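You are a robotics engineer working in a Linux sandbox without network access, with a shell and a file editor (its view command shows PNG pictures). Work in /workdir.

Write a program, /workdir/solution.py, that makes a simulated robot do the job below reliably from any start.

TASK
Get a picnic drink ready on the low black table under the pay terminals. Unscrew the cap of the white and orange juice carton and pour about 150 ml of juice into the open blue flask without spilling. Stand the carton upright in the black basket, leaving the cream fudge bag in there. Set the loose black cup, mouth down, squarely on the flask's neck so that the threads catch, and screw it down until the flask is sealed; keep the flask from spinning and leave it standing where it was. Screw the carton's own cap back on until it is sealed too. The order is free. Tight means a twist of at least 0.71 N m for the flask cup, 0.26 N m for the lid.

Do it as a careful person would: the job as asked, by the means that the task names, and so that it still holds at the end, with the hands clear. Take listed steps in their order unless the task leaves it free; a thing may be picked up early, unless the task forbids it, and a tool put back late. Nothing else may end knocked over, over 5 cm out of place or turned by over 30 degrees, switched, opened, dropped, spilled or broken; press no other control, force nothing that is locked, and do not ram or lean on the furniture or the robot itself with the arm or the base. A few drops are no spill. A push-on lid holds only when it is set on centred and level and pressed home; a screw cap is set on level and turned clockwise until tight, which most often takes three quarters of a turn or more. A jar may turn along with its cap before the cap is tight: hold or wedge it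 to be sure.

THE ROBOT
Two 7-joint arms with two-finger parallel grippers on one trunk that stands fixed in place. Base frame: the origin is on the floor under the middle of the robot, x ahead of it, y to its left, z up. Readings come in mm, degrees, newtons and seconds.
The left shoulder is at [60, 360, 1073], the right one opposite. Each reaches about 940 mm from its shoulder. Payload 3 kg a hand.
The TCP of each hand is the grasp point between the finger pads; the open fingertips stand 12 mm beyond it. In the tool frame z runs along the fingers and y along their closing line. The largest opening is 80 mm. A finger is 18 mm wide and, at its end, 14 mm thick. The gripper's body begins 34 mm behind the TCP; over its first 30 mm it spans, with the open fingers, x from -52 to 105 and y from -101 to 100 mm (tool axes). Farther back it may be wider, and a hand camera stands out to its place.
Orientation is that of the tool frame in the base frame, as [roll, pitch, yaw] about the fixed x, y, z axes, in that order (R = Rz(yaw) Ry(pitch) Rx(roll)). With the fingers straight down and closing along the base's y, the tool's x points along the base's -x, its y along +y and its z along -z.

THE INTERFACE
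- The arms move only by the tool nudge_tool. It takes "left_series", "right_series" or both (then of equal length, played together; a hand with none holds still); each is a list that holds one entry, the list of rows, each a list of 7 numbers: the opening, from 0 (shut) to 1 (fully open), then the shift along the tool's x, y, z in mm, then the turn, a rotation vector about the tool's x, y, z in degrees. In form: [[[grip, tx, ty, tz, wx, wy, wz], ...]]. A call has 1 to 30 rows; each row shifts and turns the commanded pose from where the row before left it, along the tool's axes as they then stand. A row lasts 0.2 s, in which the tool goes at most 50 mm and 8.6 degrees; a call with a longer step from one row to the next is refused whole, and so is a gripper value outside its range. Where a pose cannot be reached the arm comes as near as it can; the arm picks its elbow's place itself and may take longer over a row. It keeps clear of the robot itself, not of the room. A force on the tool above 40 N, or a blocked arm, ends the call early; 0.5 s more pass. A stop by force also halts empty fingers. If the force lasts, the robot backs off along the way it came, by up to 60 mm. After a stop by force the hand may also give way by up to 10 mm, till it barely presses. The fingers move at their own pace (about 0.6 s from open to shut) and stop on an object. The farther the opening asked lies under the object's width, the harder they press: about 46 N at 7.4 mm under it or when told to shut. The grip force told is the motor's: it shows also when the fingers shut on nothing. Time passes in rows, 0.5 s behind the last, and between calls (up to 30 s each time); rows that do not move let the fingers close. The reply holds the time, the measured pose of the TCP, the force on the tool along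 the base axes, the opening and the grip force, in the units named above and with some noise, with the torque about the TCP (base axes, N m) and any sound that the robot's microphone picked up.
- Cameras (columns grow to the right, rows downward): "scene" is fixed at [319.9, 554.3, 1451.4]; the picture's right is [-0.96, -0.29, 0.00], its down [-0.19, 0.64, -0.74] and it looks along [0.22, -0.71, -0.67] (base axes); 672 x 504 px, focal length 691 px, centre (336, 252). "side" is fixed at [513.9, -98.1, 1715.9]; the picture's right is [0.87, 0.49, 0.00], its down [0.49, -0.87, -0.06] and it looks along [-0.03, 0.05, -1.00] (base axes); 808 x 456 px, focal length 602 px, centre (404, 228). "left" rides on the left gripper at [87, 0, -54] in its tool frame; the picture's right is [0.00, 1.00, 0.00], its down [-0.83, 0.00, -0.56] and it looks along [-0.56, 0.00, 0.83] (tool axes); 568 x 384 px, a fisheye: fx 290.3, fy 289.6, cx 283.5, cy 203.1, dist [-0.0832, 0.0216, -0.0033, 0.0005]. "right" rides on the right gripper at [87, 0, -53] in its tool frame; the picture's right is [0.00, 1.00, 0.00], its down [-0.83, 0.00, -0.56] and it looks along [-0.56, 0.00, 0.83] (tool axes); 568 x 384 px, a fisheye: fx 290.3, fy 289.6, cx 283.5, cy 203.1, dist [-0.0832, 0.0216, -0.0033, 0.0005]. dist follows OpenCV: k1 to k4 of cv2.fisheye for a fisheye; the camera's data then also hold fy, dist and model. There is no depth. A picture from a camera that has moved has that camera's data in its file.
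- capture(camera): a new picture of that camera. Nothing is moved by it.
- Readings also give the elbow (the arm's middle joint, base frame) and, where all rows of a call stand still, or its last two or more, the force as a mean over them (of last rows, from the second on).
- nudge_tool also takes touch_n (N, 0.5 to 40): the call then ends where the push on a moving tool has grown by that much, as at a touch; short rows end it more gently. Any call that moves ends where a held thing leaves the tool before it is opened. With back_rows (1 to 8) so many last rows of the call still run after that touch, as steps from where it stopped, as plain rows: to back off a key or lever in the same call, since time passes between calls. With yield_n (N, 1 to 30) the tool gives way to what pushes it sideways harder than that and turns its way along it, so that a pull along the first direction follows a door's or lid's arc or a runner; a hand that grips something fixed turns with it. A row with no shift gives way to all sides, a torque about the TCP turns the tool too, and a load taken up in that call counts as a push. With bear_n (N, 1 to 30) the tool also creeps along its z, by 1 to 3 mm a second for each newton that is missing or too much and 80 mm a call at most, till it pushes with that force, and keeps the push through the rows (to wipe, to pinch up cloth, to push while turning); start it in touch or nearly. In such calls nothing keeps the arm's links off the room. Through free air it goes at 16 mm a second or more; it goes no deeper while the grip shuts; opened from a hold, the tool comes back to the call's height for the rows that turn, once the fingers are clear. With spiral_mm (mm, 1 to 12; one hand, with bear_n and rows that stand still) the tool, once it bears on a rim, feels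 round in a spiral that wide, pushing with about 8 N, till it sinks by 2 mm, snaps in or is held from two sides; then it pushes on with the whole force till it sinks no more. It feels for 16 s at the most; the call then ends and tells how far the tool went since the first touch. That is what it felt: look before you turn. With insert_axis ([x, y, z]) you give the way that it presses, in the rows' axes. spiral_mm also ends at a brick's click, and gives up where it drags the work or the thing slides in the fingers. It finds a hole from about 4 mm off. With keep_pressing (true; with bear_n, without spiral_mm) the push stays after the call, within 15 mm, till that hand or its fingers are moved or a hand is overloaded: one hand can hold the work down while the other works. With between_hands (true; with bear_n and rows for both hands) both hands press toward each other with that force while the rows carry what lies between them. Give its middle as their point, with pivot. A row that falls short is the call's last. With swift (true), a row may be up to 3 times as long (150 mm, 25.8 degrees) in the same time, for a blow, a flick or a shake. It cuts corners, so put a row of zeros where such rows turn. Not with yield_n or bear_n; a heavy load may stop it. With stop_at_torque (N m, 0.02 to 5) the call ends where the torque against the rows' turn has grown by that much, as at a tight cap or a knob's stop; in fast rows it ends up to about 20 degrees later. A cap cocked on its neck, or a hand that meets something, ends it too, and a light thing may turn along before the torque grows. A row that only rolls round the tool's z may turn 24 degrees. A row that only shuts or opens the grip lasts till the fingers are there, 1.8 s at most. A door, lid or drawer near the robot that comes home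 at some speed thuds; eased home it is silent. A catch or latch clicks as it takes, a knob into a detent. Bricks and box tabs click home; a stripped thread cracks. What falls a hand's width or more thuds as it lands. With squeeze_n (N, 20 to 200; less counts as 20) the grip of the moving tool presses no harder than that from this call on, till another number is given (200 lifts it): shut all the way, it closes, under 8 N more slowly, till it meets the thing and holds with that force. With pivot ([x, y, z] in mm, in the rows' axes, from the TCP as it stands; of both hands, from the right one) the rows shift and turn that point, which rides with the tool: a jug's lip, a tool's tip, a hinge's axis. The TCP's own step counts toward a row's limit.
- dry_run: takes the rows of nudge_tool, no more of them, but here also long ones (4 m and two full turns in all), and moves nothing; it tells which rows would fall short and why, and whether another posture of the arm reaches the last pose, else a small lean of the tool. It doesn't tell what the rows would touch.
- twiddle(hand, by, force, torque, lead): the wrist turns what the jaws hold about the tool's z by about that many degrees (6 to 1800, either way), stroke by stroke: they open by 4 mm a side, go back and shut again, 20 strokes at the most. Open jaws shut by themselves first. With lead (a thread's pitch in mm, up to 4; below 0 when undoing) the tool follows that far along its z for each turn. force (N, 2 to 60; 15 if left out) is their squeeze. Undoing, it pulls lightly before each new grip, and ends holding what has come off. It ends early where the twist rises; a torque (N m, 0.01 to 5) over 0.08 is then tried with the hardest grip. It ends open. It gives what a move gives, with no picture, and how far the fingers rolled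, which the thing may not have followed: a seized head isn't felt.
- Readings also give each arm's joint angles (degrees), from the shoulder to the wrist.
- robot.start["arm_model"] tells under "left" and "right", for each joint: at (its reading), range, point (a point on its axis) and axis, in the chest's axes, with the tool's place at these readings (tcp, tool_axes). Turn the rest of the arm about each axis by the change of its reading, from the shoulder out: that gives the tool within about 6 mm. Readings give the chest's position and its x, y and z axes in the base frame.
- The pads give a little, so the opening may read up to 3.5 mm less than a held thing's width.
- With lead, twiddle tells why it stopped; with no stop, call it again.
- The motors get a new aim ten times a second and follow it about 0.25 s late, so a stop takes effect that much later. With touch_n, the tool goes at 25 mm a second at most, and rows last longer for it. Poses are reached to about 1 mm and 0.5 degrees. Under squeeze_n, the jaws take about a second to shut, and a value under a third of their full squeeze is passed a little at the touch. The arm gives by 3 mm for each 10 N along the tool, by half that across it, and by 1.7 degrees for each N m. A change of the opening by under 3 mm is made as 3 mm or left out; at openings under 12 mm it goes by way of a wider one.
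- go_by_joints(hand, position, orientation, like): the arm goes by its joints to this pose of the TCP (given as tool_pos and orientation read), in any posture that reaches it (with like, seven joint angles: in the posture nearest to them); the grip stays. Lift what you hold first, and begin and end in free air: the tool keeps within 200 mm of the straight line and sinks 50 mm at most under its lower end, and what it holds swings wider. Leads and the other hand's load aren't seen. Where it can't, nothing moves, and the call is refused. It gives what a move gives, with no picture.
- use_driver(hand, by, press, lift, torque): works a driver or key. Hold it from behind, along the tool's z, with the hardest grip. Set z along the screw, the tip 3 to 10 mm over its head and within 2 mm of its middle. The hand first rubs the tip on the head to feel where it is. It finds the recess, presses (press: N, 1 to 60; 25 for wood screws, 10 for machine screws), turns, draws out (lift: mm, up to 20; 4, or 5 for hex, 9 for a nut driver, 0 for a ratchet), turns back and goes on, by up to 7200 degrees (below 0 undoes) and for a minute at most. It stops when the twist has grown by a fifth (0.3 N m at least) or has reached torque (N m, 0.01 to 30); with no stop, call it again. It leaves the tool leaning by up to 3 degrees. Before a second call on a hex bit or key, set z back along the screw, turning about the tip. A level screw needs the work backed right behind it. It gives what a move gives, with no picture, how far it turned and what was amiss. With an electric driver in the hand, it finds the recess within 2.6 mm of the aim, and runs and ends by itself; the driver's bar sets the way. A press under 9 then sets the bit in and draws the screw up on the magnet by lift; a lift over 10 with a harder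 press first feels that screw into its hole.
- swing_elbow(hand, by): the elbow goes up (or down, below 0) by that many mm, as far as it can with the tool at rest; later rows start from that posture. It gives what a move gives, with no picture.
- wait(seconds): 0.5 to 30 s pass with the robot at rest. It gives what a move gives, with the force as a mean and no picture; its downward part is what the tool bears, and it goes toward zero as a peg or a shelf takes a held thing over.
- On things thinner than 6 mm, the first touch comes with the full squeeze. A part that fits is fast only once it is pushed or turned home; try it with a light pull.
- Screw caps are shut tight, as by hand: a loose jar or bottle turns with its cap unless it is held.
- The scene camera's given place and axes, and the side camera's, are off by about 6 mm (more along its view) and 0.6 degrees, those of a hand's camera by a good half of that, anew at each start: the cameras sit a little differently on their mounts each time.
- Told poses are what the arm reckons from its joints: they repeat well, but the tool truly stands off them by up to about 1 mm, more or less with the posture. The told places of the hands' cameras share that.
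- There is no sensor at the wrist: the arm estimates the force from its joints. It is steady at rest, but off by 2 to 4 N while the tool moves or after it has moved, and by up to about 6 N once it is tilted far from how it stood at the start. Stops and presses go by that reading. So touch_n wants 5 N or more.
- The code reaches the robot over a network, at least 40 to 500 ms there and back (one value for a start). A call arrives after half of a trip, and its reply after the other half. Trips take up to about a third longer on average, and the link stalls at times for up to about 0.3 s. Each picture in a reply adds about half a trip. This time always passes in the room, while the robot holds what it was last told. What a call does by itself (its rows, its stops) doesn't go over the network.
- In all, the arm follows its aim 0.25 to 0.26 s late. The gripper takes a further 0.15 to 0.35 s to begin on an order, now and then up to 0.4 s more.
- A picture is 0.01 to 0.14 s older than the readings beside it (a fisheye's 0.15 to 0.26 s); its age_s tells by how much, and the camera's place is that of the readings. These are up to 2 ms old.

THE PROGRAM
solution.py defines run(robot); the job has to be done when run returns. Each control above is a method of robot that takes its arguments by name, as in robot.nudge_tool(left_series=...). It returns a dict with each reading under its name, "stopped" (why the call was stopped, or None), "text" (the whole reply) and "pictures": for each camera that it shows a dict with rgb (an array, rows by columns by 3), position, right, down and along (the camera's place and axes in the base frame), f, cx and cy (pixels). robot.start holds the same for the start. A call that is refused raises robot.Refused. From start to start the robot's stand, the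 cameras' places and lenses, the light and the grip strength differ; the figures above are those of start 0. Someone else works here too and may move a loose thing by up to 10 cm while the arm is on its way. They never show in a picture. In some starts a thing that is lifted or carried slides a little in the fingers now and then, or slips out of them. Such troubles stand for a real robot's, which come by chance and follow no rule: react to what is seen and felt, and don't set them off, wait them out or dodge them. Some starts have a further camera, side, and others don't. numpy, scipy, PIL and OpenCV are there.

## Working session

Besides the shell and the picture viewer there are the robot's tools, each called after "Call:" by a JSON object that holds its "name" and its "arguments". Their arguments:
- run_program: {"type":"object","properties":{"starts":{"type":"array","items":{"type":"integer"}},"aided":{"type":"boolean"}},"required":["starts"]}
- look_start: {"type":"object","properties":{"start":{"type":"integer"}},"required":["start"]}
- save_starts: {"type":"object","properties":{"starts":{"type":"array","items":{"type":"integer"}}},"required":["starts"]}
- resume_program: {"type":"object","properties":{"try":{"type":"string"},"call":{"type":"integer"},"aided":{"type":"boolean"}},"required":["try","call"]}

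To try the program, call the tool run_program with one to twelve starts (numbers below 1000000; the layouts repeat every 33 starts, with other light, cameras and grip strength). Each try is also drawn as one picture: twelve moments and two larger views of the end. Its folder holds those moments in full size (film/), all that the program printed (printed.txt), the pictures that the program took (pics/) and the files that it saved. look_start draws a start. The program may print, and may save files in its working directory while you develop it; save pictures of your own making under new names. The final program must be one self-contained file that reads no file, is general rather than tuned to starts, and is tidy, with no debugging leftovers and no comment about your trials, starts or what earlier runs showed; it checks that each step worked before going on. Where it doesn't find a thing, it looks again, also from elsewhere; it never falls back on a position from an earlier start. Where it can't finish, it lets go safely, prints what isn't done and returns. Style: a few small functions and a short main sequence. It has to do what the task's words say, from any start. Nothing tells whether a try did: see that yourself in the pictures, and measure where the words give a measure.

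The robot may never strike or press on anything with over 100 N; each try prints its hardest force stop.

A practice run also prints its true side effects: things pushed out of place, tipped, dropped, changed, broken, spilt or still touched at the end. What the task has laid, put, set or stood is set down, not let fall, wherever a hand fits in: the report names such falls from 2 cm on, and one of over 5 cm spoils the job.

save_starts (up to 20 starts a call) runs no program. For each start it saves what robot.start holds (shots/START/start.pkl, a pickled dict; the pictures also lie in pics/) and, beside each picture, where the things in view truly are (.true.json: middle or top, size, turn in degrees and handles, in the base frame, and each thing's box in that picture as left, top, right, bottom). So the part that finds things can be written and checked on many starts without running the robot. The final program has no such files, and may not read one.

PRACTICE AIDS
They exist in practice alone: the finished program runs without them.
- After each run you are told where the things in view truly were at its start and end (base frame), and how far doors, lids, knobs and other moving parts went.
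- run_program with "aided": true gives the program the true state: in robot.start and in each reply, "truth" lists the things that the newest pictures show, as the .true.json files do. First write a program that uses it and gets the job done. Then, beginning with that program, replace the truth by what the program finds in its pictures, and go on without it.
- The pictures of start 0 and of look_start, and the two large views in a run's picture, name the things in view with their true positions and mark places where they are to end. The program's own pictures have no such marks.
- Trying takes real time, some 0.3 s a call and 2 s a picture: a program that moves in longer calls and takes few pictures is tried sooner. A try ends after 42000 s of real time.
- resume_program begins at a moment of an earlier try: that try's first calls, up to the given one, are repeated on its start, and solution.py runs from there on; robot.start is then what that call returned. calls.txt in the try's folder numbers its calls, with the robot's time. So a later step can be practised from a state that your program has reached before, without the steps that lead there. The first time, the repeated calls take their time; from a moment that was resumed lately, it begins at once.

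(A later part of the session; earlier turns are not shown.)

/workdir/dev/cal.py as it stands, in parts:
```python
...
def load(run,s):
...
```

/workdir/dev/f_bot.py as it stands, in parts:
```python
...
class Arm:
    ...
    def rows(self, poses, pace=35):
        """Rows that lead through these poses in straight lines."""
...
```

View /workdir/runs/015_start100/film.png

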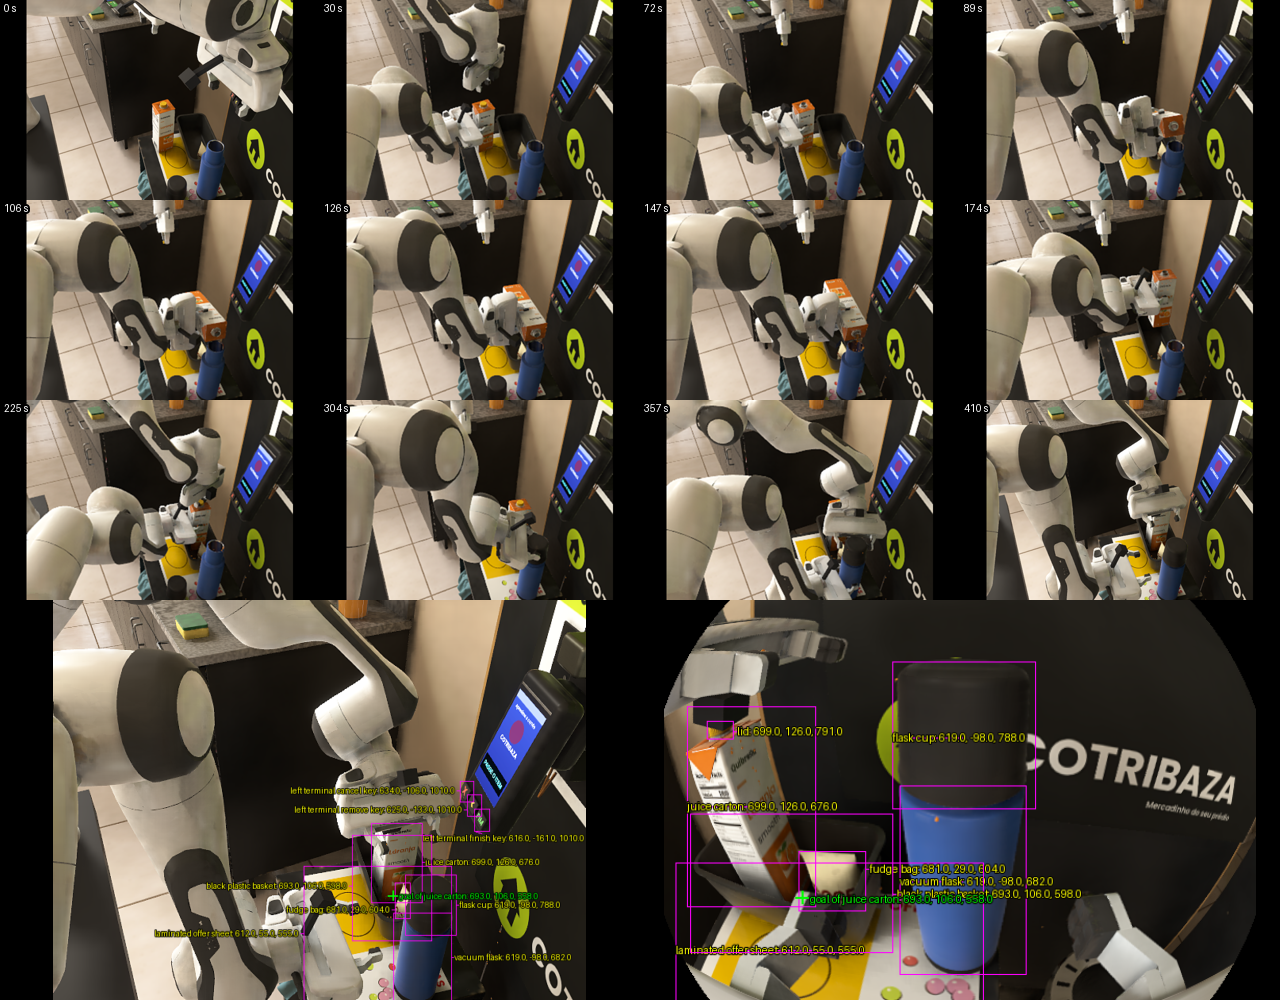

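```bash
cd /workdir; cat dev/x_log.py; for s in 18 28; do echo == $s; tail -48 runs/013_start$s/log.txt | cut -c1-250; done
```

```text
# ---- development logging
import time as _time, pickle as _pickle, traceback as _tb, json as _json, sys as _sys
_log = open('log.txt', 'w'); _t0 = _time.time(); _state = dict(n=0, truth={}, pic=0, shots=[], job=None)
def _p(*a):
    print(*[np.round(x, 1).tolist() if isinstance(x, np.ndarray) else round(float(x), 2) if isinstance(x, (float, np.floating)) else x for x in a], file=_log, flush=True)
_call = Arm.call
def _logged_call(self, control, **k):
    _state['n'] += 1
    short = {a: (len(b[0]) if 'series' in a else np.round(b).tolist() if isinstance(b, list) else b) for a, b in k.items()}
    try:
        return _call(self, control, **k)
    except Exception as e:
        _p('   EXC', type(e).__name__, str(e)[:400]); raise
    finally:
        r = self.readings
        _p('#%d' % _state['n'], 't=%.1f' % r['time_s'], 'w=%.0f' % (_time.time() - _t0), self.side[0], control, short, '->', self['tool_pos'], 'tilt', self.tilt, 'gw', self['grip_width'], 'gf', self['grip_force'], 'F', self['contact_force'], 'Mz', float(r['left_moment'][2]), float(r['right_moment'][2]), 'STOP ' + r['stopped'] if r.get('stopped') else '')
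        if control != 'capture' and 'heard' in r.get('text', ''): _p('   HEARD', r['text'].split('heard')[1][:60].replace('\n', ' | '))
        if control in ('twiddle',) or 'spiral_mm' in k or r.get('stopped'): _p('   TEXT', r['text'].split('time_s')[0][:500].replace('\n', ' | '), '...', r['text'][-300:].replace('\n', ' | '))
        if control == 'capture':
            pic = r['pictures'][self.side]; _state['shots'].append(dict(n=_state['n'], side=self.side, pic={a: b for a, b in pic.items() if a != 'rgb'}, mend=self.mend, pose=self.pose, truth=r.get('truth')))
            cv2.imwrite('c%03d_%s.png' % (_state['n'], self.side), pic['rgb'][..., ::-1]); _pickle.dump(_state['shots'], open('shots.pkl', 'wb'))
            _p('      T', '; '.join('%s %s yaw %s tilt %s z %s' % (t['name'], t.get('centre', t.get('top')), t.get('yaw'), t.get('tilt'), t.get('foot_top_z')) for t in r.get('truth') or [] if 'key' not in t['name'] and 'terminal' not in t['name']))
        if _time.time() - _t0 > 4 * 3600: raise SystemExit('wall clock')
Arm.call = _logged_call
_locate = locate
def locate(views, shape, guesses, extent, step, spread):
    s, T = _locate(views, shape, guesses, extent, step, spread)
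    _p('   locate', getattr(shape, '__name__', ''), len(guesses), 'support', s, 'foot', T[:3, 3], 'yaw', heading(T[:3, 0]), 'z', (T[:3, 2] * 100), 'moved', norm(T[:3, 3] - guesses[len(guesses) // 2][:3, 3]))
    return s, T
_fit = fit
def fit(views, shape, guess, spread):
    s, T = _fit(views, shape, guess, spread)
    if _sys._getframe(1).f_code.co_name == 'look': _p('   track', getattr(shape, '__name__', ''), 'support', s, 'foot', T[:3, 3], 'moved', (T - guess)[:3, 3], 'z', (T[:3, 2] * 100))
    return s, T
_weigh = Gauge.weigh
def _logged_weigh(self, time, force):
    _weigh(self, time, force); w = np.exp(self.misfit.min() - self.misfit)
    _p('   WEIGH', time, self.tilt, force / JUICE_WEIGHT, 'poured', self.poured(time), 'V0', np.average(self.filling, weights=w), 'k', 1e3 * np.average(self.ease, weights=w))
Gauge.weigh = _logged_weigh
_tip = Gauge.tip
def _logged_tip(self, time, tilt):
    _tip(self, time, tilt); _p('   TIP', time, tilt)
Gauge.tip = _logged_tip
_meter = meter_out
def meter_out(job):
    v = _meter(job); _p('   POURED', v); print('poured %.0f' % v); return v
_turn = turn_cup
def turn_cup(job):
    v = _turn(job); _p('   TURNED', v); print('turned %.0f' % v); return v
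def _wrap(step):
    def f(job):
        _p('== STEP', step.__name__)
        try: step(job)
        except Exception: _p(_tb.format_exc()); raise
    return f
STEPS = tuple((_wrap(s), n) for s, n in STEPS)
== 18
#203 t=335.0 w=8165 l nudge_tool {'left_series': 1} -> [619.8, -185.8, 807.3] tilt 19.5 gw 72.5 gf 47.0 F [0.8, 2.5, -3.0] Mz 0.35 -0.24 
#204 t=335.8 w=8169 l nudge_tool {'left_series': 1} -> [620.3, -186.1, 807.3] tilt 19.5 gw 72.5 gf 47.1 F [0.9, 3.8, -2.5] Mz 0.26 -0.21 
#205 t=336.6 w=8173 l nudge_tool {'left_series': 1} -> [620.1, -185.9, 807.3] tilt 19.5 gw 72.5 gf 46.7 F [1.9, 1.8, -1.2] Mz 0.16 -0.33 
#206 t=337.4 w=8177 l nudge_tool {'left_series': 1} -> [620.7, -186.3, 807.3] tilt 19.5 gw 72.5 gf 46.8 F [1.8, 3.8, -0.5] Mz 0.22 -0.31 
#207 t=338.6 w=8182 l nudge_tool {'left_series': 1} -> [620.7, -186.3, 807.4] tilt 19.5 gw 80.0 gf 0.0 F [0.7, 4.1, -0.7] Mz 0.15 -0.19 
#208 t=340.6 w=8193 l nudge_tool {'left_series': 7} -> [615.1, -185.6, 807.3] tilt 20.1 gw 80.0 gf 0.0 F [1.4, 3.3, -3.4] Mz -0.1 -0.19 
#209 t=342.4 w=8201 l nudge_tool {'left_series': 1, 'squeeze_n': 200} -> [615.3, -185.5, 807.2] tilt 20.1 gw 71.4 gf 47.0 F [1.2, 3.6, -3.0] Mz -0.1 -0.24 
#210 t=346.2 w=8225 l nudge_tool {'left_series': 12, 'stop_at_torque': 0.55} -> [620.3, -185.6, 806.9] tilt 20.1 gw 71.4 gf 47.1 F [0.2, 2.7, 0.2] Mz 0.66 -0.41 
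#211 t=347.2 w=8231 l nudge_tool {'left_series': 1} -> [620.1, -185.7, 805.5] tilt 20.1 gw 80.0 gf 0.0 F [-0.6, 3.4, -2.6] Mz 0.43 -0.4 
#212 t=349.4 w=8242 l nudge_tool {'left_series': 8} -> [615.7, -187.1, 807.1] tilt 20.2 gw 80.0 gf 0.0 F [0.1, 2.8, -2.7] Mz 0.02 -0.37 
#213 t=351.3 w=8253 l nudge_tool {'left_series': 1, 'squeeze_n': 200} -> [615.5, -186.9, 807.0] tilt 20.2 gw 72.2 gf 47.0 F [1.0, 2.7, -2.7] Mz -0.04 -0.4 
#214 t=354.4 w=8271 l nudge_tool {'left_series': 12, 'stop_at_torque': 0.55} -> [620.5, -186.4, 806.5] tilt 20.1 gw 72.2 gf 47.3 F [-0.7, 3.0, -0.1] Mz 0.36 -0.4 
#215 t=355.4 w=8276 l nudge_tool {'left_series': 1} -> [620.8, -186.2, 805.4] tilt 20.1 gw 80.0 gf 0.1 F [-1.2, 3.6, -1.1] Mz 0.35 -0.36 
#216 t=357.6 w=8287 l nudge_tool {'left_series': 8} -> [615.2, -185.8, 806.5] tilt 19.9 gw 80.0 gf 0.0 F [-0.1, 2.2, -1.5] Mz 0.0 -0.45 
#217 t=359.3 w=8296 l nudge_tool {'left_series': 1, 'squeeze_n': 200} -> [615.4, -185.8, 806.7] tilt 19.9 gw 72.5 gf 47.3 F [-0.5, 2.1, -1.4] Mz 0.05 -0.41 
#218 t=362.3 w=8314 l nudge_tool {'left_series': 12, 'stop_at_torque': 0.55} -> [620.0, -185.9, 806.6] tilt 20.0 gw 72.5 gf 46.6 F [1.5, 1.3, 0.1] Mz 0.33 -0.34 
#219 t=363.5 w=8320 l nudge_tool {'left_series': 1} -> [620.0, -186.4, 805.7] tilt 20.0 gw 80.0 gf 0.2 F [-1.4, 2.9, -1.8] Mz 0.44 -0.36 
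#220 t=365.7 w=8332 l nudge_tool {'left_series': 8} -> [615.8, -186.6, 805.8] tilt 19.9 gw 80.0 gf 0.1 F [0.5, 2.8, -0.7] Mz 0.07 -0.42 
#221 t=367.4 w=8341 l nudge_tool {'left_series': 1, 'squeeze_n': 200} -> [615.7, -186.6, 805.7] tilt 19.9 gw 71.4 gf 46.6 F [0.5, 2.4, -0.6] Mz 0.08 -0.38 
#222 t=370.4 w=8358 l nudge_tool {'left_series': 12, 'stop_at_torque': 0.55} -> [620.6, -186.7, 805.1] tilt 19.9 gw 71.4 gf 47.1 F [0.3, 3.5, 1.4] Mz 0.43 -0.29 
#223 t=371.7 w=8365 l nudge_tool {'left_series': 1} -> [620.3, -186.5, 803.9] tilt 19.9 gw 80.0 gf 0.1 F [0.1, 5.2, -3.2] Mz 0.36 -0.22 
#224 t=374.1 w=8378 l nudge_tool {'left_series': 8} -> [615.3, -186.0, 806.1] tilt 20.1 gw 80.0 gf 0.0 F [2.0, 3.7, -2.5] Mz -0.18 -0.32 
#225 t=375.8 w=8386 l nudge_tool {'left_series': 1, 'squeeze_n': 200} -> [615.2, -185.8, 806.0] tilt 20.0 gw 72.2 gf 46.9 F [1.3, 3.9, -2.1] Mz -0.14 -0.33 
#226 t=379.1 w=8405 l nudge_tool {'left_series': 12, 'stop_at_torque': 0.55} -> [621.1, -186.4, 805.4] tilt 20.1 gw 72.2 gf 47.0 F [-0.8, 1.5, -1.3] Mz 0.31 -0.52 STOP stopped in row 12 (left hand): the torque grew by the amount asked; the commanded 
   TEXT  ... ow: [281.1, -123.1, 1113.9] | left joints allow a turn about the tool's z of: [270.0, -60.0] | chest position: [0.1, 0.2, 1073.1] | chest axes: [[1.0, 0.0, 0.0], [0.0, 1.0, 0.0], [0.0, 0.0, 1.0]] | stopped in row 12 (left hand): the torq
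#227 t=380.3 w=8411 l nudge_tool {'left_series': 1} -> [621.1, -186.3, 805.3] tilt 20.1 gw 80.0 gf 0.0 F [-1.4, 2.4, -1.6] Mz 0.25 -0.45 
#228 t=382.5 w=8419 l nudge_tool {'left_series': 8} -> [615.2, -186.0, 804.9] tilt 19.8 gw 80.0 gf 0.0 F [0.1, 1.0, -2.2] Mz 0.08 -0.43 
#229 t=384.2 w=8429 l nudge_tool {'left_series': 1, 'squeeze_n': 200} -> [615.3, -185.9, 804.9] tilt 19.8 gw 72.5 gf 47.1 F [0.0, 1.3, -2.0] Mz 0.12 -0.52 
#230 t=385.5 w=8437 l nudge_tool {'left_series': 12, 'stop_at_torque': 0.55} -> [616.3, -185.6, 804.9] tilt 19.8 gw 72.5 gf 47.1 F [-0.7, 3.4, -2.3] Mz -0.19 -0.15 STOP stopped in row 3 (left hand): the torque grew by the amount asked; the commanded 
   TEXT  ... 81.1, -123.1, 1113.9] | left joints allow a turn about the tool's z of: [250.0, -80.0] | chest position: [0.2, 0.2, 1073.1] | chest axes: [[1.0, 0.0, -0.0001], [0.0, 1.0, 0.0], [0.0001, 0.0, 1.0]] | stopped in row 3 (left hand): the torq
#231 t=386.3 w=8442 l nudge_tool {'left_series': 1} -> [616.5, -185.8, 804.9] tilt 19.8 gw 72.5 gf 47.4 F [-0.4, 2.3, -2.6] Mz 0.36 -0.69 
#232 t=387.2 w=8447 l nudge_tool {'left_series': 1} -> [616.8, -185.9, 804.8] tilt 19.8 gw 72.5 gf 47.2 F [-0.6, 2.9, -2.4] Mz 0.76 -1.06 
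#233 t=388.0 w=8451 l nudge_tool {'left_series': 1} -> [616.8, -185.5, 804.8] tilt 19.8 gw 72.5 gf 47.2 F [0.5, 1.8, -3.4] Mz 0.79 -1.13 
#234 t=388.8 w=8456 l nudge_tool {'left_series': 1} -> [617.0, -185.5, 804.8] tilt 19.8 gw 72.5 gf 46.5 F [0.2, 1.7, -1.1] Mz 0.94 -1.27 
#235 t=389.6 w=8462 l nudge_tool {'left_series': 1} -> [617.6, -185.9, 804.8] tilt 19.8 gw 72.5 gf 46.7 F [-1.3, 2.8, -1.3] Mz 1.17 -1.28 
#236 t=390.4 w=8466 l nudge_tool {'left_series': 1} -> [617.5, -185.7, 804.8] tilt 19.8 gw 72.5 gf 46.9 F [-1.4, 2.0, -1.7] Mz 1.3 -1.44 
#237 t=391.3 w=8471 l nudge_tool {'left_series': 1} -> [617.7, -185.6, 804.8] tilt 19.8 gw 72.5 gf 46.9 F [-0.9, 2.1, -0.7] Mz 1.31 -1.43 
#238 t=392.1 w=8476 l nudge_tool {'left_series': 1} -> [618.1, -185.5, 804.8] tilt 19.8 gw 72.5 gf 46.6 F [-1.5, 1.1, 0.5] Mz 1.54 -1.62 
#239 t=393.0 w=8481 l nudge_tool {'left_series': 1} -> [618.1, -185.8, 804.8] tilt 19.9 gw 72.5 gf 46.7 F [0.4, 1.0, -0.5] Mz 1.42 -1.64 
#240 t=393.8 w=8487 l nudge_tool {'left_series': 1} -> [618.4, -185.7, 804.8] tilt 19.9 gw 72.5 gf 46.3 F [-0.6, 2.1, -0.6] Mz 1.34 -1.6 
#241 t=394.6 w=8492 l nudge_tool {'left_series': 1} -> [618.7, -186.0, 804.6] tilt 20.0 gw 72.5 gf 47.1 F [1.1, 1.5, 0.5] Mz 1.25 -1.62 
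#242 t=395.4 w=8497 l nudge_tool {'left_series': 1} -> [619.1, -185.8, 804.7] tilt 19.9 gw 72.5 gf 46.9 F [-1.6, 2.1, 0.3] Mz 1.37 -1.59 
#243 t=396.3 w=8503 l nudge_tool {'left_series': 1} -> [619.1, -185.8, 804.7] tilt 20.1 gw 72.5 gf 46.6 F [-0.4, 0.7, -1.1] Mz 1.74 -1.69 
   TURNED 372.28
#244 t=397.5 w=8511 l nudge_tool {'left_series': 1} -> [618.8, -185.3, 804.8] tilt 20.2 gw 80.0 gf 0.1 F [-0.7, 2.0, -2.6] Mz 0.33 -0.38 
#245 t=399.3 w=8519 l nudge_tool {'left_series': 6} -> [643.7, -105.1, 835.3] tilt 19.8 gw 80.0 gf 0.1 F [-1.9, 2.5, -3.5] Mz 0.27 -0.38 
#246 t=400.5 w=8526 r nudge_tool {'right_series': 1} -> [610.0, -192.8, 655.2] tilt 0.4 gw 80.0 gf 0.0 F [-6.9, 3.6, 3.7] Mz 0.26 -0.38 
#247 t=403.3 w=8535 r nudge_tool {'right_series': 11} -> [506.3, -179.3, 756.7] tilt 0.5 gw 80.0 gf 0.0 F [-6.5, 3.0, 3.3] Mz 0.27 -0.4 
== 28
#196 t=306.3 w=7487 l nudge_tool {'left_series': 1} -> [622.6, -138.9, 806.0] tilt 20.4 gw 80.0 gf 0.1 F [-2.2, -1.4, -0.4] Mz 0.04 0.63 
#197 t=308.5 w=7499 l nudge_tool {'left_series': 8} -> [616.8, -139.0, 807.3] tilt 19.8 gw 80.0 gf 0.1 F [-2.9, -0.9, 0.6] Mz 0.27 0.61 
#198 t=310.2 w=7508 l nudge_tool {'left_series': 1, 'squeeze_n': 200} -> [617.3, -138.9, 807.6] tilt 19.8 gw 72.8 gf 59.9 F [-1.9, -0.6, 0.3] Mz 0.28 0.59 
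#199 t=313.2 w=7525 l nudge_tool {'left_series': 12, 'stop_at_torque': 0.55} -> [621.4, -139.6, 807.1] tilt 19.8 gw 72.8 gf 60.6 F [-1.9, -1.7, 1.6] Mz 0.14 0.52 
#200 t=314.8 w=7533 l nudge_tool {'left_series': 1} -> [621.3, -139.4, 806.9] tilt 19.8 gw 80.0 gf 0.1 F [-2.4, -1.3, -1.3] Mz -0.02 0.56 
#201 t=317.0 w=7544 l nudge_tool {'left_series': 8} -> [618.4, -138.9, 805.8] tilt 19.7 gw 80.0 gf 0.1 F [-2.1, -1.6, -1.5] Mz 0.13 0.56 
#202 t=318.7 w=7553 l nudge_tool {'left_series': 1, 'squeeze_n': 200} -> [617.9, -139.3, 806.1] tilt 19.6 gw 72.0 gf 59.8 F [-2.1, -1.6, -1.4] Mz 0.19 0.62 
#203 t=321.7 w=7572 l nudge_tool {'left_series': 12, 'stop_at_torque': 0.55} -> [622.0, -139.4, 805.6] tilt 19.7 gw 72.0 gf 60.3 F [-4.2, -2.2, 2.7] Mz 0.17 0.57 
#204 t=322.9 w=7578 l nudge_tool {'left_series': 1} -> [623.5, -139.1, 804.4] tilt 20.2 gw 80.0 gf 0.2 F [-2.3, -0.6, -0.8] Mz -0.02 0.6 
#205 t=325.2 w=7590 l nudge_tool {'left_series': 8} -> [616.7, -138.7, 806.3] tilt 19.5 gw 80.0 gf 0.2 F [-2.3, -0.6, -0.4] Mz 0.13 0.55 
#206 t=326.9 w=7600 l nudge_tool {'left_series': 1, 'squeeze_n': 200} -> [617.4, -138.6, 806.6] tilt 19.5 gw 71.2 gf 60.1 F [-1.4, -0.6, -0.5] Mz 0.26 0.61 
#207 t=329.9 w=7619 l nudge_tool {'left_series': 12, 'stop_at_torque': 0.55} -> [621.4, -138.9, 806.2] tilt 19.5 gw 71.2 gf 59.7 F [-0.9, -1.9, 3.9] Mz -0.03 0.6 
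#208 t=331.7 w=7630 l nudge_tool {'left_series': 1} -> [621.3, -138.8, 806.0] tilt 19.5 gw 80.0 gf 0.2 F [-1.0, -1.6, -0.1] Mz -0.03 0.59 
#209 t=334.0 w=7643 l nudge_tool {'left_series': 8} -> [617.7, -139.1, 804.6] tilt 20.1 gw 80.0 gf 0.1 F [-1.5, -0.9, -0.9] Mz 0.04 0.62 
#210 t=335.5 w=7652 l nudge_tool {'left_series': 1, 'squeeze_n': 200} -> [617.9, -139.4, 804.9] tilt 20.1 gw 72.4 gf 59.7 F [-1.5, -1.1, -0.5] Mz -0.02 0.61 
#211 t=339.0 w=7674 l nudge_tool {'left_series': 12, 'stop_at_torque': 0.55} -> [621.8, -139.6, 804.1] tilt 20.0 gw 72.4 gf 59.9 F [-2.7, -0.6, 2.9] Mz 0.22 0.57 
#212 t=340.1 w=7680 l nudge_tool {'left_series': 1} -> [623.3, -139.2, 803.1] tilt 20.0 gw 80.0 gf 0.0 F [-1.1, -0.5, -1.3] Mz 0.06 0.61 
#213 t=342.2 w=7690 l nudge_tool {'left_series': 8} -> [616.8, -139.5, 805.4] tilt 20.2 gw 80.0 gf 0.0 F [-1.4, -2.5, -0.8] Mz 0.13 0.61 
#214 t=344.0 w=7697 l nudge_tool {'left_series': 1, 'squeeze_n': 200} -> [616.9, -139.4, 805.3] tilt 20.2 gw 72.4 gf 59.9 F [-1.6, -2.6, -0.7] Mz 0.15 0.59 
#215 t=347.0 w=7714 l nudge_tool {'left_series': 12, 'stop_at_torque': 0.55} -> [621.4, -140.1, 804.8] tilt 20.4 gw 72.4 gf 59.5 F [-2.5, -2.7, 1.1] Mz 0.1 0.41 
#216 t=348.2 w=7719 l nudge_tool {'left_series': 1} -> [621.7, -139.6, 804.6] tilt 20.4 gw 80.0 gf 0.0 F [-3.0, -1.2, 0.3] Mz -0.03 0.45 
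#217 t=350.4 w=7730 l nudge_tool {'left_series': 8} -> [617.3, -139.1, 804.4] tilt 19.7 gw 80.0 gf 0.1 F [-1.9, -1.6, -0.7] Mz 0.19 0.42 
#218 t=352.1 w=7739 l nudge_tool {'left_series': 1, 'squeeze_n': 200} -> [617.6, -138.9, 804.4] tilt 19.7 gw 71.2 gf 60.0 F [-1.7, -1.9, -0.6] Mz 0.12 0.47 
#219 t=355.2 w=7756 l nudge_tool {'left_series': 12, 'stop_at_torque': 0.55} -> [621.4, -138.5, 804.2] tilt 19.7 gw 71.2 gf 59.8 F [-3.5, -1.0, -0.8] Mz -0.11 0.68 STOP stopped in row 12 (left hand): the torque grew by the amount asked; the commanded
   TEXT  ... 4.1, -116.0, 1112.3] | left joints allow a turn about the tool's z of: [260.0, -70.0] | chest position: [0.1, 0.0, 1073.0] | chest axes: [[1.0, 0.0, -0.0001], [0.0, 1.0, 0.0], [0.0001, 0.0, 1.0]] | stopped in row 12 (left hand): the torq
#220 t=356.1 w=7760 l nudge_tool {'left_series': 1} -> [621.8, -138.8, 804.2] tilt 19.7 gw 71.2 gf 59.8 F [-3.1, -1.3, -0.9] Mz 0.44 0.39 
#221 t=357.1 w=7765 l nudge_tool {'left_series': 1} -> [621.9, -138.8, 804.1] tilt 19.7 gw 80.0 gf 0.1 F [-3.1, -0.4, -2.5] Mz 0.22 0.64 
#222 t=359.1 w=7775 l nudge_tool {'left_series': 7} -> [617.7, -138.9, 804.3] tilt 19.9 gw 80.0 gf 0.1 F [-1.4, -1.3, -1.6] Mz 0.11 0.63 
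#223 t=360.6 w=7784 l nudge_tool {'left_series': 1, 'squeeze_n': 200} -> [617.9, -138.8, 804.2] tilt 19.9 gw 72.8 gf 60.0 F [-0.6, -0.6, -1.6] Mz 0.09 0.63 
#224 t=361.7 w=7790 l nudge_tool {'left_series': 12, 'stop_at_torque': 0.55} -> [618.8, -138.4, 804.0] tilt 20.0 gw 72.8 gf 59.7 F [-1.4, -1.2, 0.3] Mz -0.16 0.86 STOP stopped in row 3 (left hand): the torque grew by the amount asked; the commanded p
   TEXT  ... 117.1, 1113.0] | left joints allow a turn about the tool's z of: [250.0, -90.0] | chest position: [0.1, 0.1, 1073.0] | chest axes: [[1.0, 0.0, -0.0001], [0.0, 1.0, -0.0001], [0.0001, 0.0001, 1.0]] | stopped in row 3 (left hand): the torq
#225 t=362.5 w=7794 l nudge_tool {'left_series': 1} -> [618.9, -138.6, 804.0] tilt 19.9 gw 72.8 gf 59.7 F [-3.1, -1.2, 0.0] Mz 0.39 0.4 
#226 t=363.3 w=7799 l nudge_tool {'left_series': 1} -> [619.2, -138.8, 804.0] tilt 19.9 gw 72.8 gf 59.9 F [-3.4, -2.0, 0.2] Mz 0.99 -0.22 
#227 t=364.2 w=7804 l nudge_tool {'left_series': 1} -> [619.3, -138.6, 804.1] tilt 19.9 gw 72.8 gf 59.3 F [-2.6, -2.5, -0.7] Mz 0.94 -0.22 
#228 t=365.0 w=7808 l nudge_tool {'left_series': 1} -> [619.8, -138.8, 804.1] tilt 19.9 gw 72.8 gf 60.2 F [-4.5, -0.9, -0.3] Mz 1.16 -0.35 
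#229 t=365.8 w=7813 l nudge_tool {'left_series': 1} -> [619.5, -138.4, 804.1] tilt 19.8 gw 72.8 gf 59.1 F [-1.1, -4.0, -0.6] Mz 0.94 -0.49 
#230 t=366.6 w=7818 l nudge_tool {'left_series': 1} -> [619.8, -138.4, 804.1] tilt 19.8 gw 72.8 gf 59.7 F [-2.4, -3.4, 0.5] Mz 1.22 -0.53 
#231 t=367.4 w=7822 l nudge_tool {'left_series': 1} -> [620.0, -138.8, 804.0] tilt 19.9 gw 72.8 gf 60.0 F [-2.7, -1.9, 0.4] Mz 1.12 -0.75 
#232 t=368.2 w=7827 l nudge_tool {'left_series': 1} -> [620.4, -139.1, 803.9] tilt 19.8 gw 72.8 gf 59.6 F [-3.4, -0.7, 0.8] Mz 1.15 -0.84 
#233 t=369.0 w=7833 l nudge_tool {'left_series': 1} -> [620.7, -138.6, 804.0] tilt 19.7 gw 72.8 gf 59.8 F [-3.4, -2.9, -0.2] Mz 1.48 -0.88 
#234 t=369.8 w=7838 l nudge_tool {'left_series': 1} -> [620.6, -138.8, 803.9] tilt 19.7 gw 72.8 gf 59.4 F [-4.0, -3.2, -0.4] Mz 1.5 -0.73 
#235 t=370.7 w=7843 l nudge_tool {'left_series': 1} -> [620.6, -138.7, 803.9] tilt 19.7 gw 72.8 gf 60.0 F [-3.0, -3.3, 0.1] Mz 1.39 -0.78 
#236 t=371.5 w=7848 l nudge_tool {'left_series': 1} -> [621.2, -138.9, 803.9] tilt 19.7 gw 72.8 gf 59.7 F [-2.6, -4.0, -0.3] Mz 1.44 -1.07 
   TURNED 367.95
#237 t=372.7 w=7854 l nudge_tool {'left_series': 1} -> [621.1, -138.2, 803.9] tilt 19.7 gw 80.0 gf 0.0 F [-1.8, -0.6, -1.4] Mz -0.06 0.53 
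#238 t=374.5 w=7864 l nudge_tool {'left_series': 6} -> [640.4, -56.7, 835.2] tilt 19.7 gw 80.0 gf 0.1 F [-2.3, -0.7, 0.5] Mz 0.13 0.55 
#239 t=375.5 w=7869 r nudge_tool {'right_series': 1} -> [612.5, -143.6, 655.8] tilt 0.0 gw 80.0 gf 0.1 F [0.2, -9.0, 6.5] Mz 0.13 0.62 
#240 t=378.3 w=7878 r nudge_tool {'right_series': 11} -> [508.6, -131.5, 756.3] tilt 0.0 gw 80.0 gf 0.0 F [0.7, -7.2, 6.2] Mz 0.14 0.63 
```

```bash
cd /workdir; for s in 100 101 102 103 104 105 106 107 108 109 110 111; do python3 - $s <<'P'
import sys
L=[l.split() for l in open(f'/workdir/runs/015_start{sys.argv[1]}/calls.txt') if l[0].isdigit()]
i=max(k for k,l in enumerate(L) if l[3]=='capture')
print(sys.argv[1],' '.join('%.1f'%(float(b[1])-float(a[1])) for a,b in zip(L[i:],L[i+1:])))
P
done
```

```text
100 2.0 1.7 3.0 1.0 2.2 1.7 3.0 1.2 2.2 1.6 3.0 2.1 2.2 1.6 3.0 1.2 2.2 1.7 3.0 1.9 2.2 1.7 3.0 2.0 2.2 1.5 3.0 1.2 2.2 1.7 3.3 1.0 2.2 1.7 1.0 0.8 0.8 0.8 0.8 0.8 0.8 0.7 0.8 0.8 0.8 1.0 1.8 1.2 2.8
101 2.1 1.8 3.0 1.1 2.2 1.6 3.2 1.7 2.3 1.7 4.3 1.9 2.2 1.8 3.0 1.7 2.3 1.7 3.1 1.9 2.2 1.8 3.1 2.1 2.2 1.8 3.0 1.7 2.2 1.8 3.0 1.5 2.3 1.7 1.1 0.9 0.8 0.9 0.9 0.8 0.9 0.8 0.9 0.9 0.8 0.9 0.8 0.9 1.2 1.9 1.2 2.9
102 2.2 1.9 3.1 1.4 2.3 1.8 3.2 1.3 2.4 1.6 3.1 1.4 2.3 1.8 3.2 1.1 2.4 1.8 3.2 1.1 2.3 1.9 3.1 2.3 2.3 1.9 3.1 1.2 2.5 1.8 3.4 1.2 2.3 1.7 1.2 1.0 1.0 1.0 0.9 1.0 0.9 0.9 1.0 0.9 0.9 1.0 0.9 1.0 0.9 1.4 1.9 1.2 2.9
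103 1.9 1.7 3.4 1.4 2.2 1.7 3.6 2.0 2.3 1.7 3.0 1.0 2.2 1.9 3.8 2.1 2.2 1.7 3.0 1.2 2.2 2.1 3.4 1.5 2.2 1.8 3.0 1.0 2.2 1.7 3.3 0.8 0.8 0.8 1.0 2.0 1.7 1.2 0.8 0.8 0.9 0.8 0.8 0.8 0.9 0.8 0.9 0.9 0.8 0.8 1.2 1.8 1.2 2.8
104 2.0 1.6 3.0 1.2 2.1 1.5 3.0 1.4 2.1 1.7 3.0 1.1 2.3 1.7 2.9 1.0 2.2 1.6 3.4 1.0 2.1 1.7 3.1 1.2 2.1 1.5 3.0 1.0 2.1 1.7 2.9 1.2 2.2 1.8 1.1 0.8 0.7 0.8 0.8 0.7 0.8 0.7 0.9 0.8 0.7 0.8 0.8 0.9 1.8 1.2 2.7
105 2.1 1.6 3.0 1.0 2.1 2.0 3.3 1.2 2.2 1.6 3.4 1.0 2.1 1.5 3.0 1.1 2.2 1.7 2.9 1.0 2.1 1.8 3.0 1.1 2.2 1.7 2.9 1.0 2.1 1.5 3.1 0.8 1.1 2.2 1.7 0.9 0.8 0.8 0.7 0.8 1.5 0.8 0.7 0.8 0.7 0.8 0.7 0.8 0.8 1.9 1.7 1.0 2.8
106 3.0 2.0 3.1 2.2 2.4 1.9 3.2 1.3 2.4 1.9 3.2 1.6 2.4 1.9 3.3 1.4 2.4 1.9 4.0 1.4 2.4 1.8 3.2 1.8 2.4 1.9 3.2 2.0 2.4 1.8 3.6 1.2 2.2 1.7 1.2 0.9 1.0 1.0 1.0 1.0 1.0 0.9 1.0 1.0 1.0 1.0 1.0 1.0 1.4 2.0 1.2 3.0
107 2.3 1.9 3.2 1.4 2.4 1.9 3.1 1.2 2.4 1.7 3.2 1.6 2.3 1.9 3.2 1.4 2.4 1.9 3.1 1.4 2.4 1.9 3.2 1.4 2.4 1.8 3.2 1.8 2.4 1.9 3.2 2.0 2.2 1.9 1.4 1.0 1.0 1.0 1.0 1.0 1.0 0.9 1.0 1.0 1.0 1.0 1.0 1.4 1.9 1.5 2.9
108 2.2 1.8 3.2 1.4 2.4 1.7 3.1 1.2 2.4 1.9 3.4 1.3 2.4 1.9 3.2 1.4 2.4 1.8 3.2 1.2 2.4 1.9 3.1 1.4 2.4 1.9 3.3 1.4 2.3 1.8 3.2 2.4 2.3 2.1 1.2 1.0 1.0 1.0 1.0 1.0 1.0 0.9 1.0 1.0 1.0 1.0 1.0 1.0 1.0 1.2 2.0 1.2 3.0
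109 2.6 2.0 4.0 2.0 2.5 2.0 3.2 1.2 2.5 2.0 3.2 1.9 2.4 1.9 3.7 2.3 2.4 1.8 3.2 1.0 1.0 1.1 1.0 1.2 1.2 2.4 1.9 3.3 1.4 2.6 2.0 3.2 1.4 2.5 2.0 3.4 1.4 2.5 1.9 1.3 1.1 1.0 1.0 1.1 1.0 1.0 1.1 1.0 1.0 1.1 1.4 2.2 1.2 3.1
110 1.9 1.5 2.9 1.6 2.1 1.7 2.9 1.2 2.1 1.9 2.9 1.2 2.1 1.7 2.9 1.8 2.1 1.7 2.9 1.8 2.1 1.5 2.9 1.2 2.1 1.7 2.9 1.6 2.1 1.7 2.9 1.1 2.2 1.6 1.3 0.8 0.7 0.8 0.7 0.8 0.7 0.8 0.7 0.7 0.8 0.7 1.2 1.7 1.2 2.7
111 2.3 1.9 3.1 1.2 2.4 2.1 3.3 2.0 2.3 1.9 3.2 1.2 2.4 1.6 3.2 1.2 2.4 1.9 3.1 1.4 2.4 1.9 3.5 2.3 2.4 1.9 3.2 1.2 2.4 1.8 3.3 1.0 0.9 1.4 2.5 1.8 1.4 0.9 1.1 0.9 1.0 1.0 1.0 1.0 1.0 0.9 1.0 1.0 1.0 1.3 2.1 1.5 3.0
```

```bash
cd /workdir/dev; cat > pq.py <<'P'
import sys,cv2,json,numpy as np
run=sys.argv[1]; rows=[]
for s in sys.argv[2:]:
    d=f'/workdir/runs/{run}_start{s}'
    L=[l.split() for l in open(d+'/calls.txt') if l[0].isdigit()]
    last=max(k for k,l in enumerate(L) if l[3]=='wait')
    c=[int(l[0]) for l in L[:last+2] if l[3]=='capture'][-11:]
    ims=[]
    for n in c[::2]:
        j=json.load(open(f'{d}/pics/{n:03d}_right.json'))
        im=cv2.imread(f'{d}/pics/{n:03d}_right.png')[0:210,250:560]; im=np.clip(im*1.4,0,255).astype(np.uint8); cv2.putText(im,f'{s}:{n}',(5,200),0,.6,(255,0,0),2); ims.append(im)
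    rows.append(np.hstack(ims))
cv2.imwrite('m1.png',np.vstack(rows[:6])); cv2.imwrite('m2.png',np.vstack(rows[6:]))
ims=[]
for s in sys.argv[2:]:
    im=cv2.imread(f'/workdir/runs/{run}_start{s}/film.png')[600:,660:1260].copy(); cv2.putText(im,s,(5,390),0,.9,(0,255,255),2); ims.append(im)
cv2.imwrite('m3.png',np.vstack([np.hstack(ims[i:i+3]) for i in range(0,12,3)]))
P
python3 pq.py 015 $(seq 100 111)
```

```text
Traceback (most recent call last):
  File "/workdir/dev/pq.py", line 10, in <module>
    j=json.load(open(f'{d}/pics/{n:03d}_right.json'))
                ~~~~^^^^^^^^^^^^^^^^^^^^^^^^^^^^^^^^
FileNotFoundError: [Errno 2] No such file or directory: '/workdir/runs/015_start100/pics/109_right.json'
```

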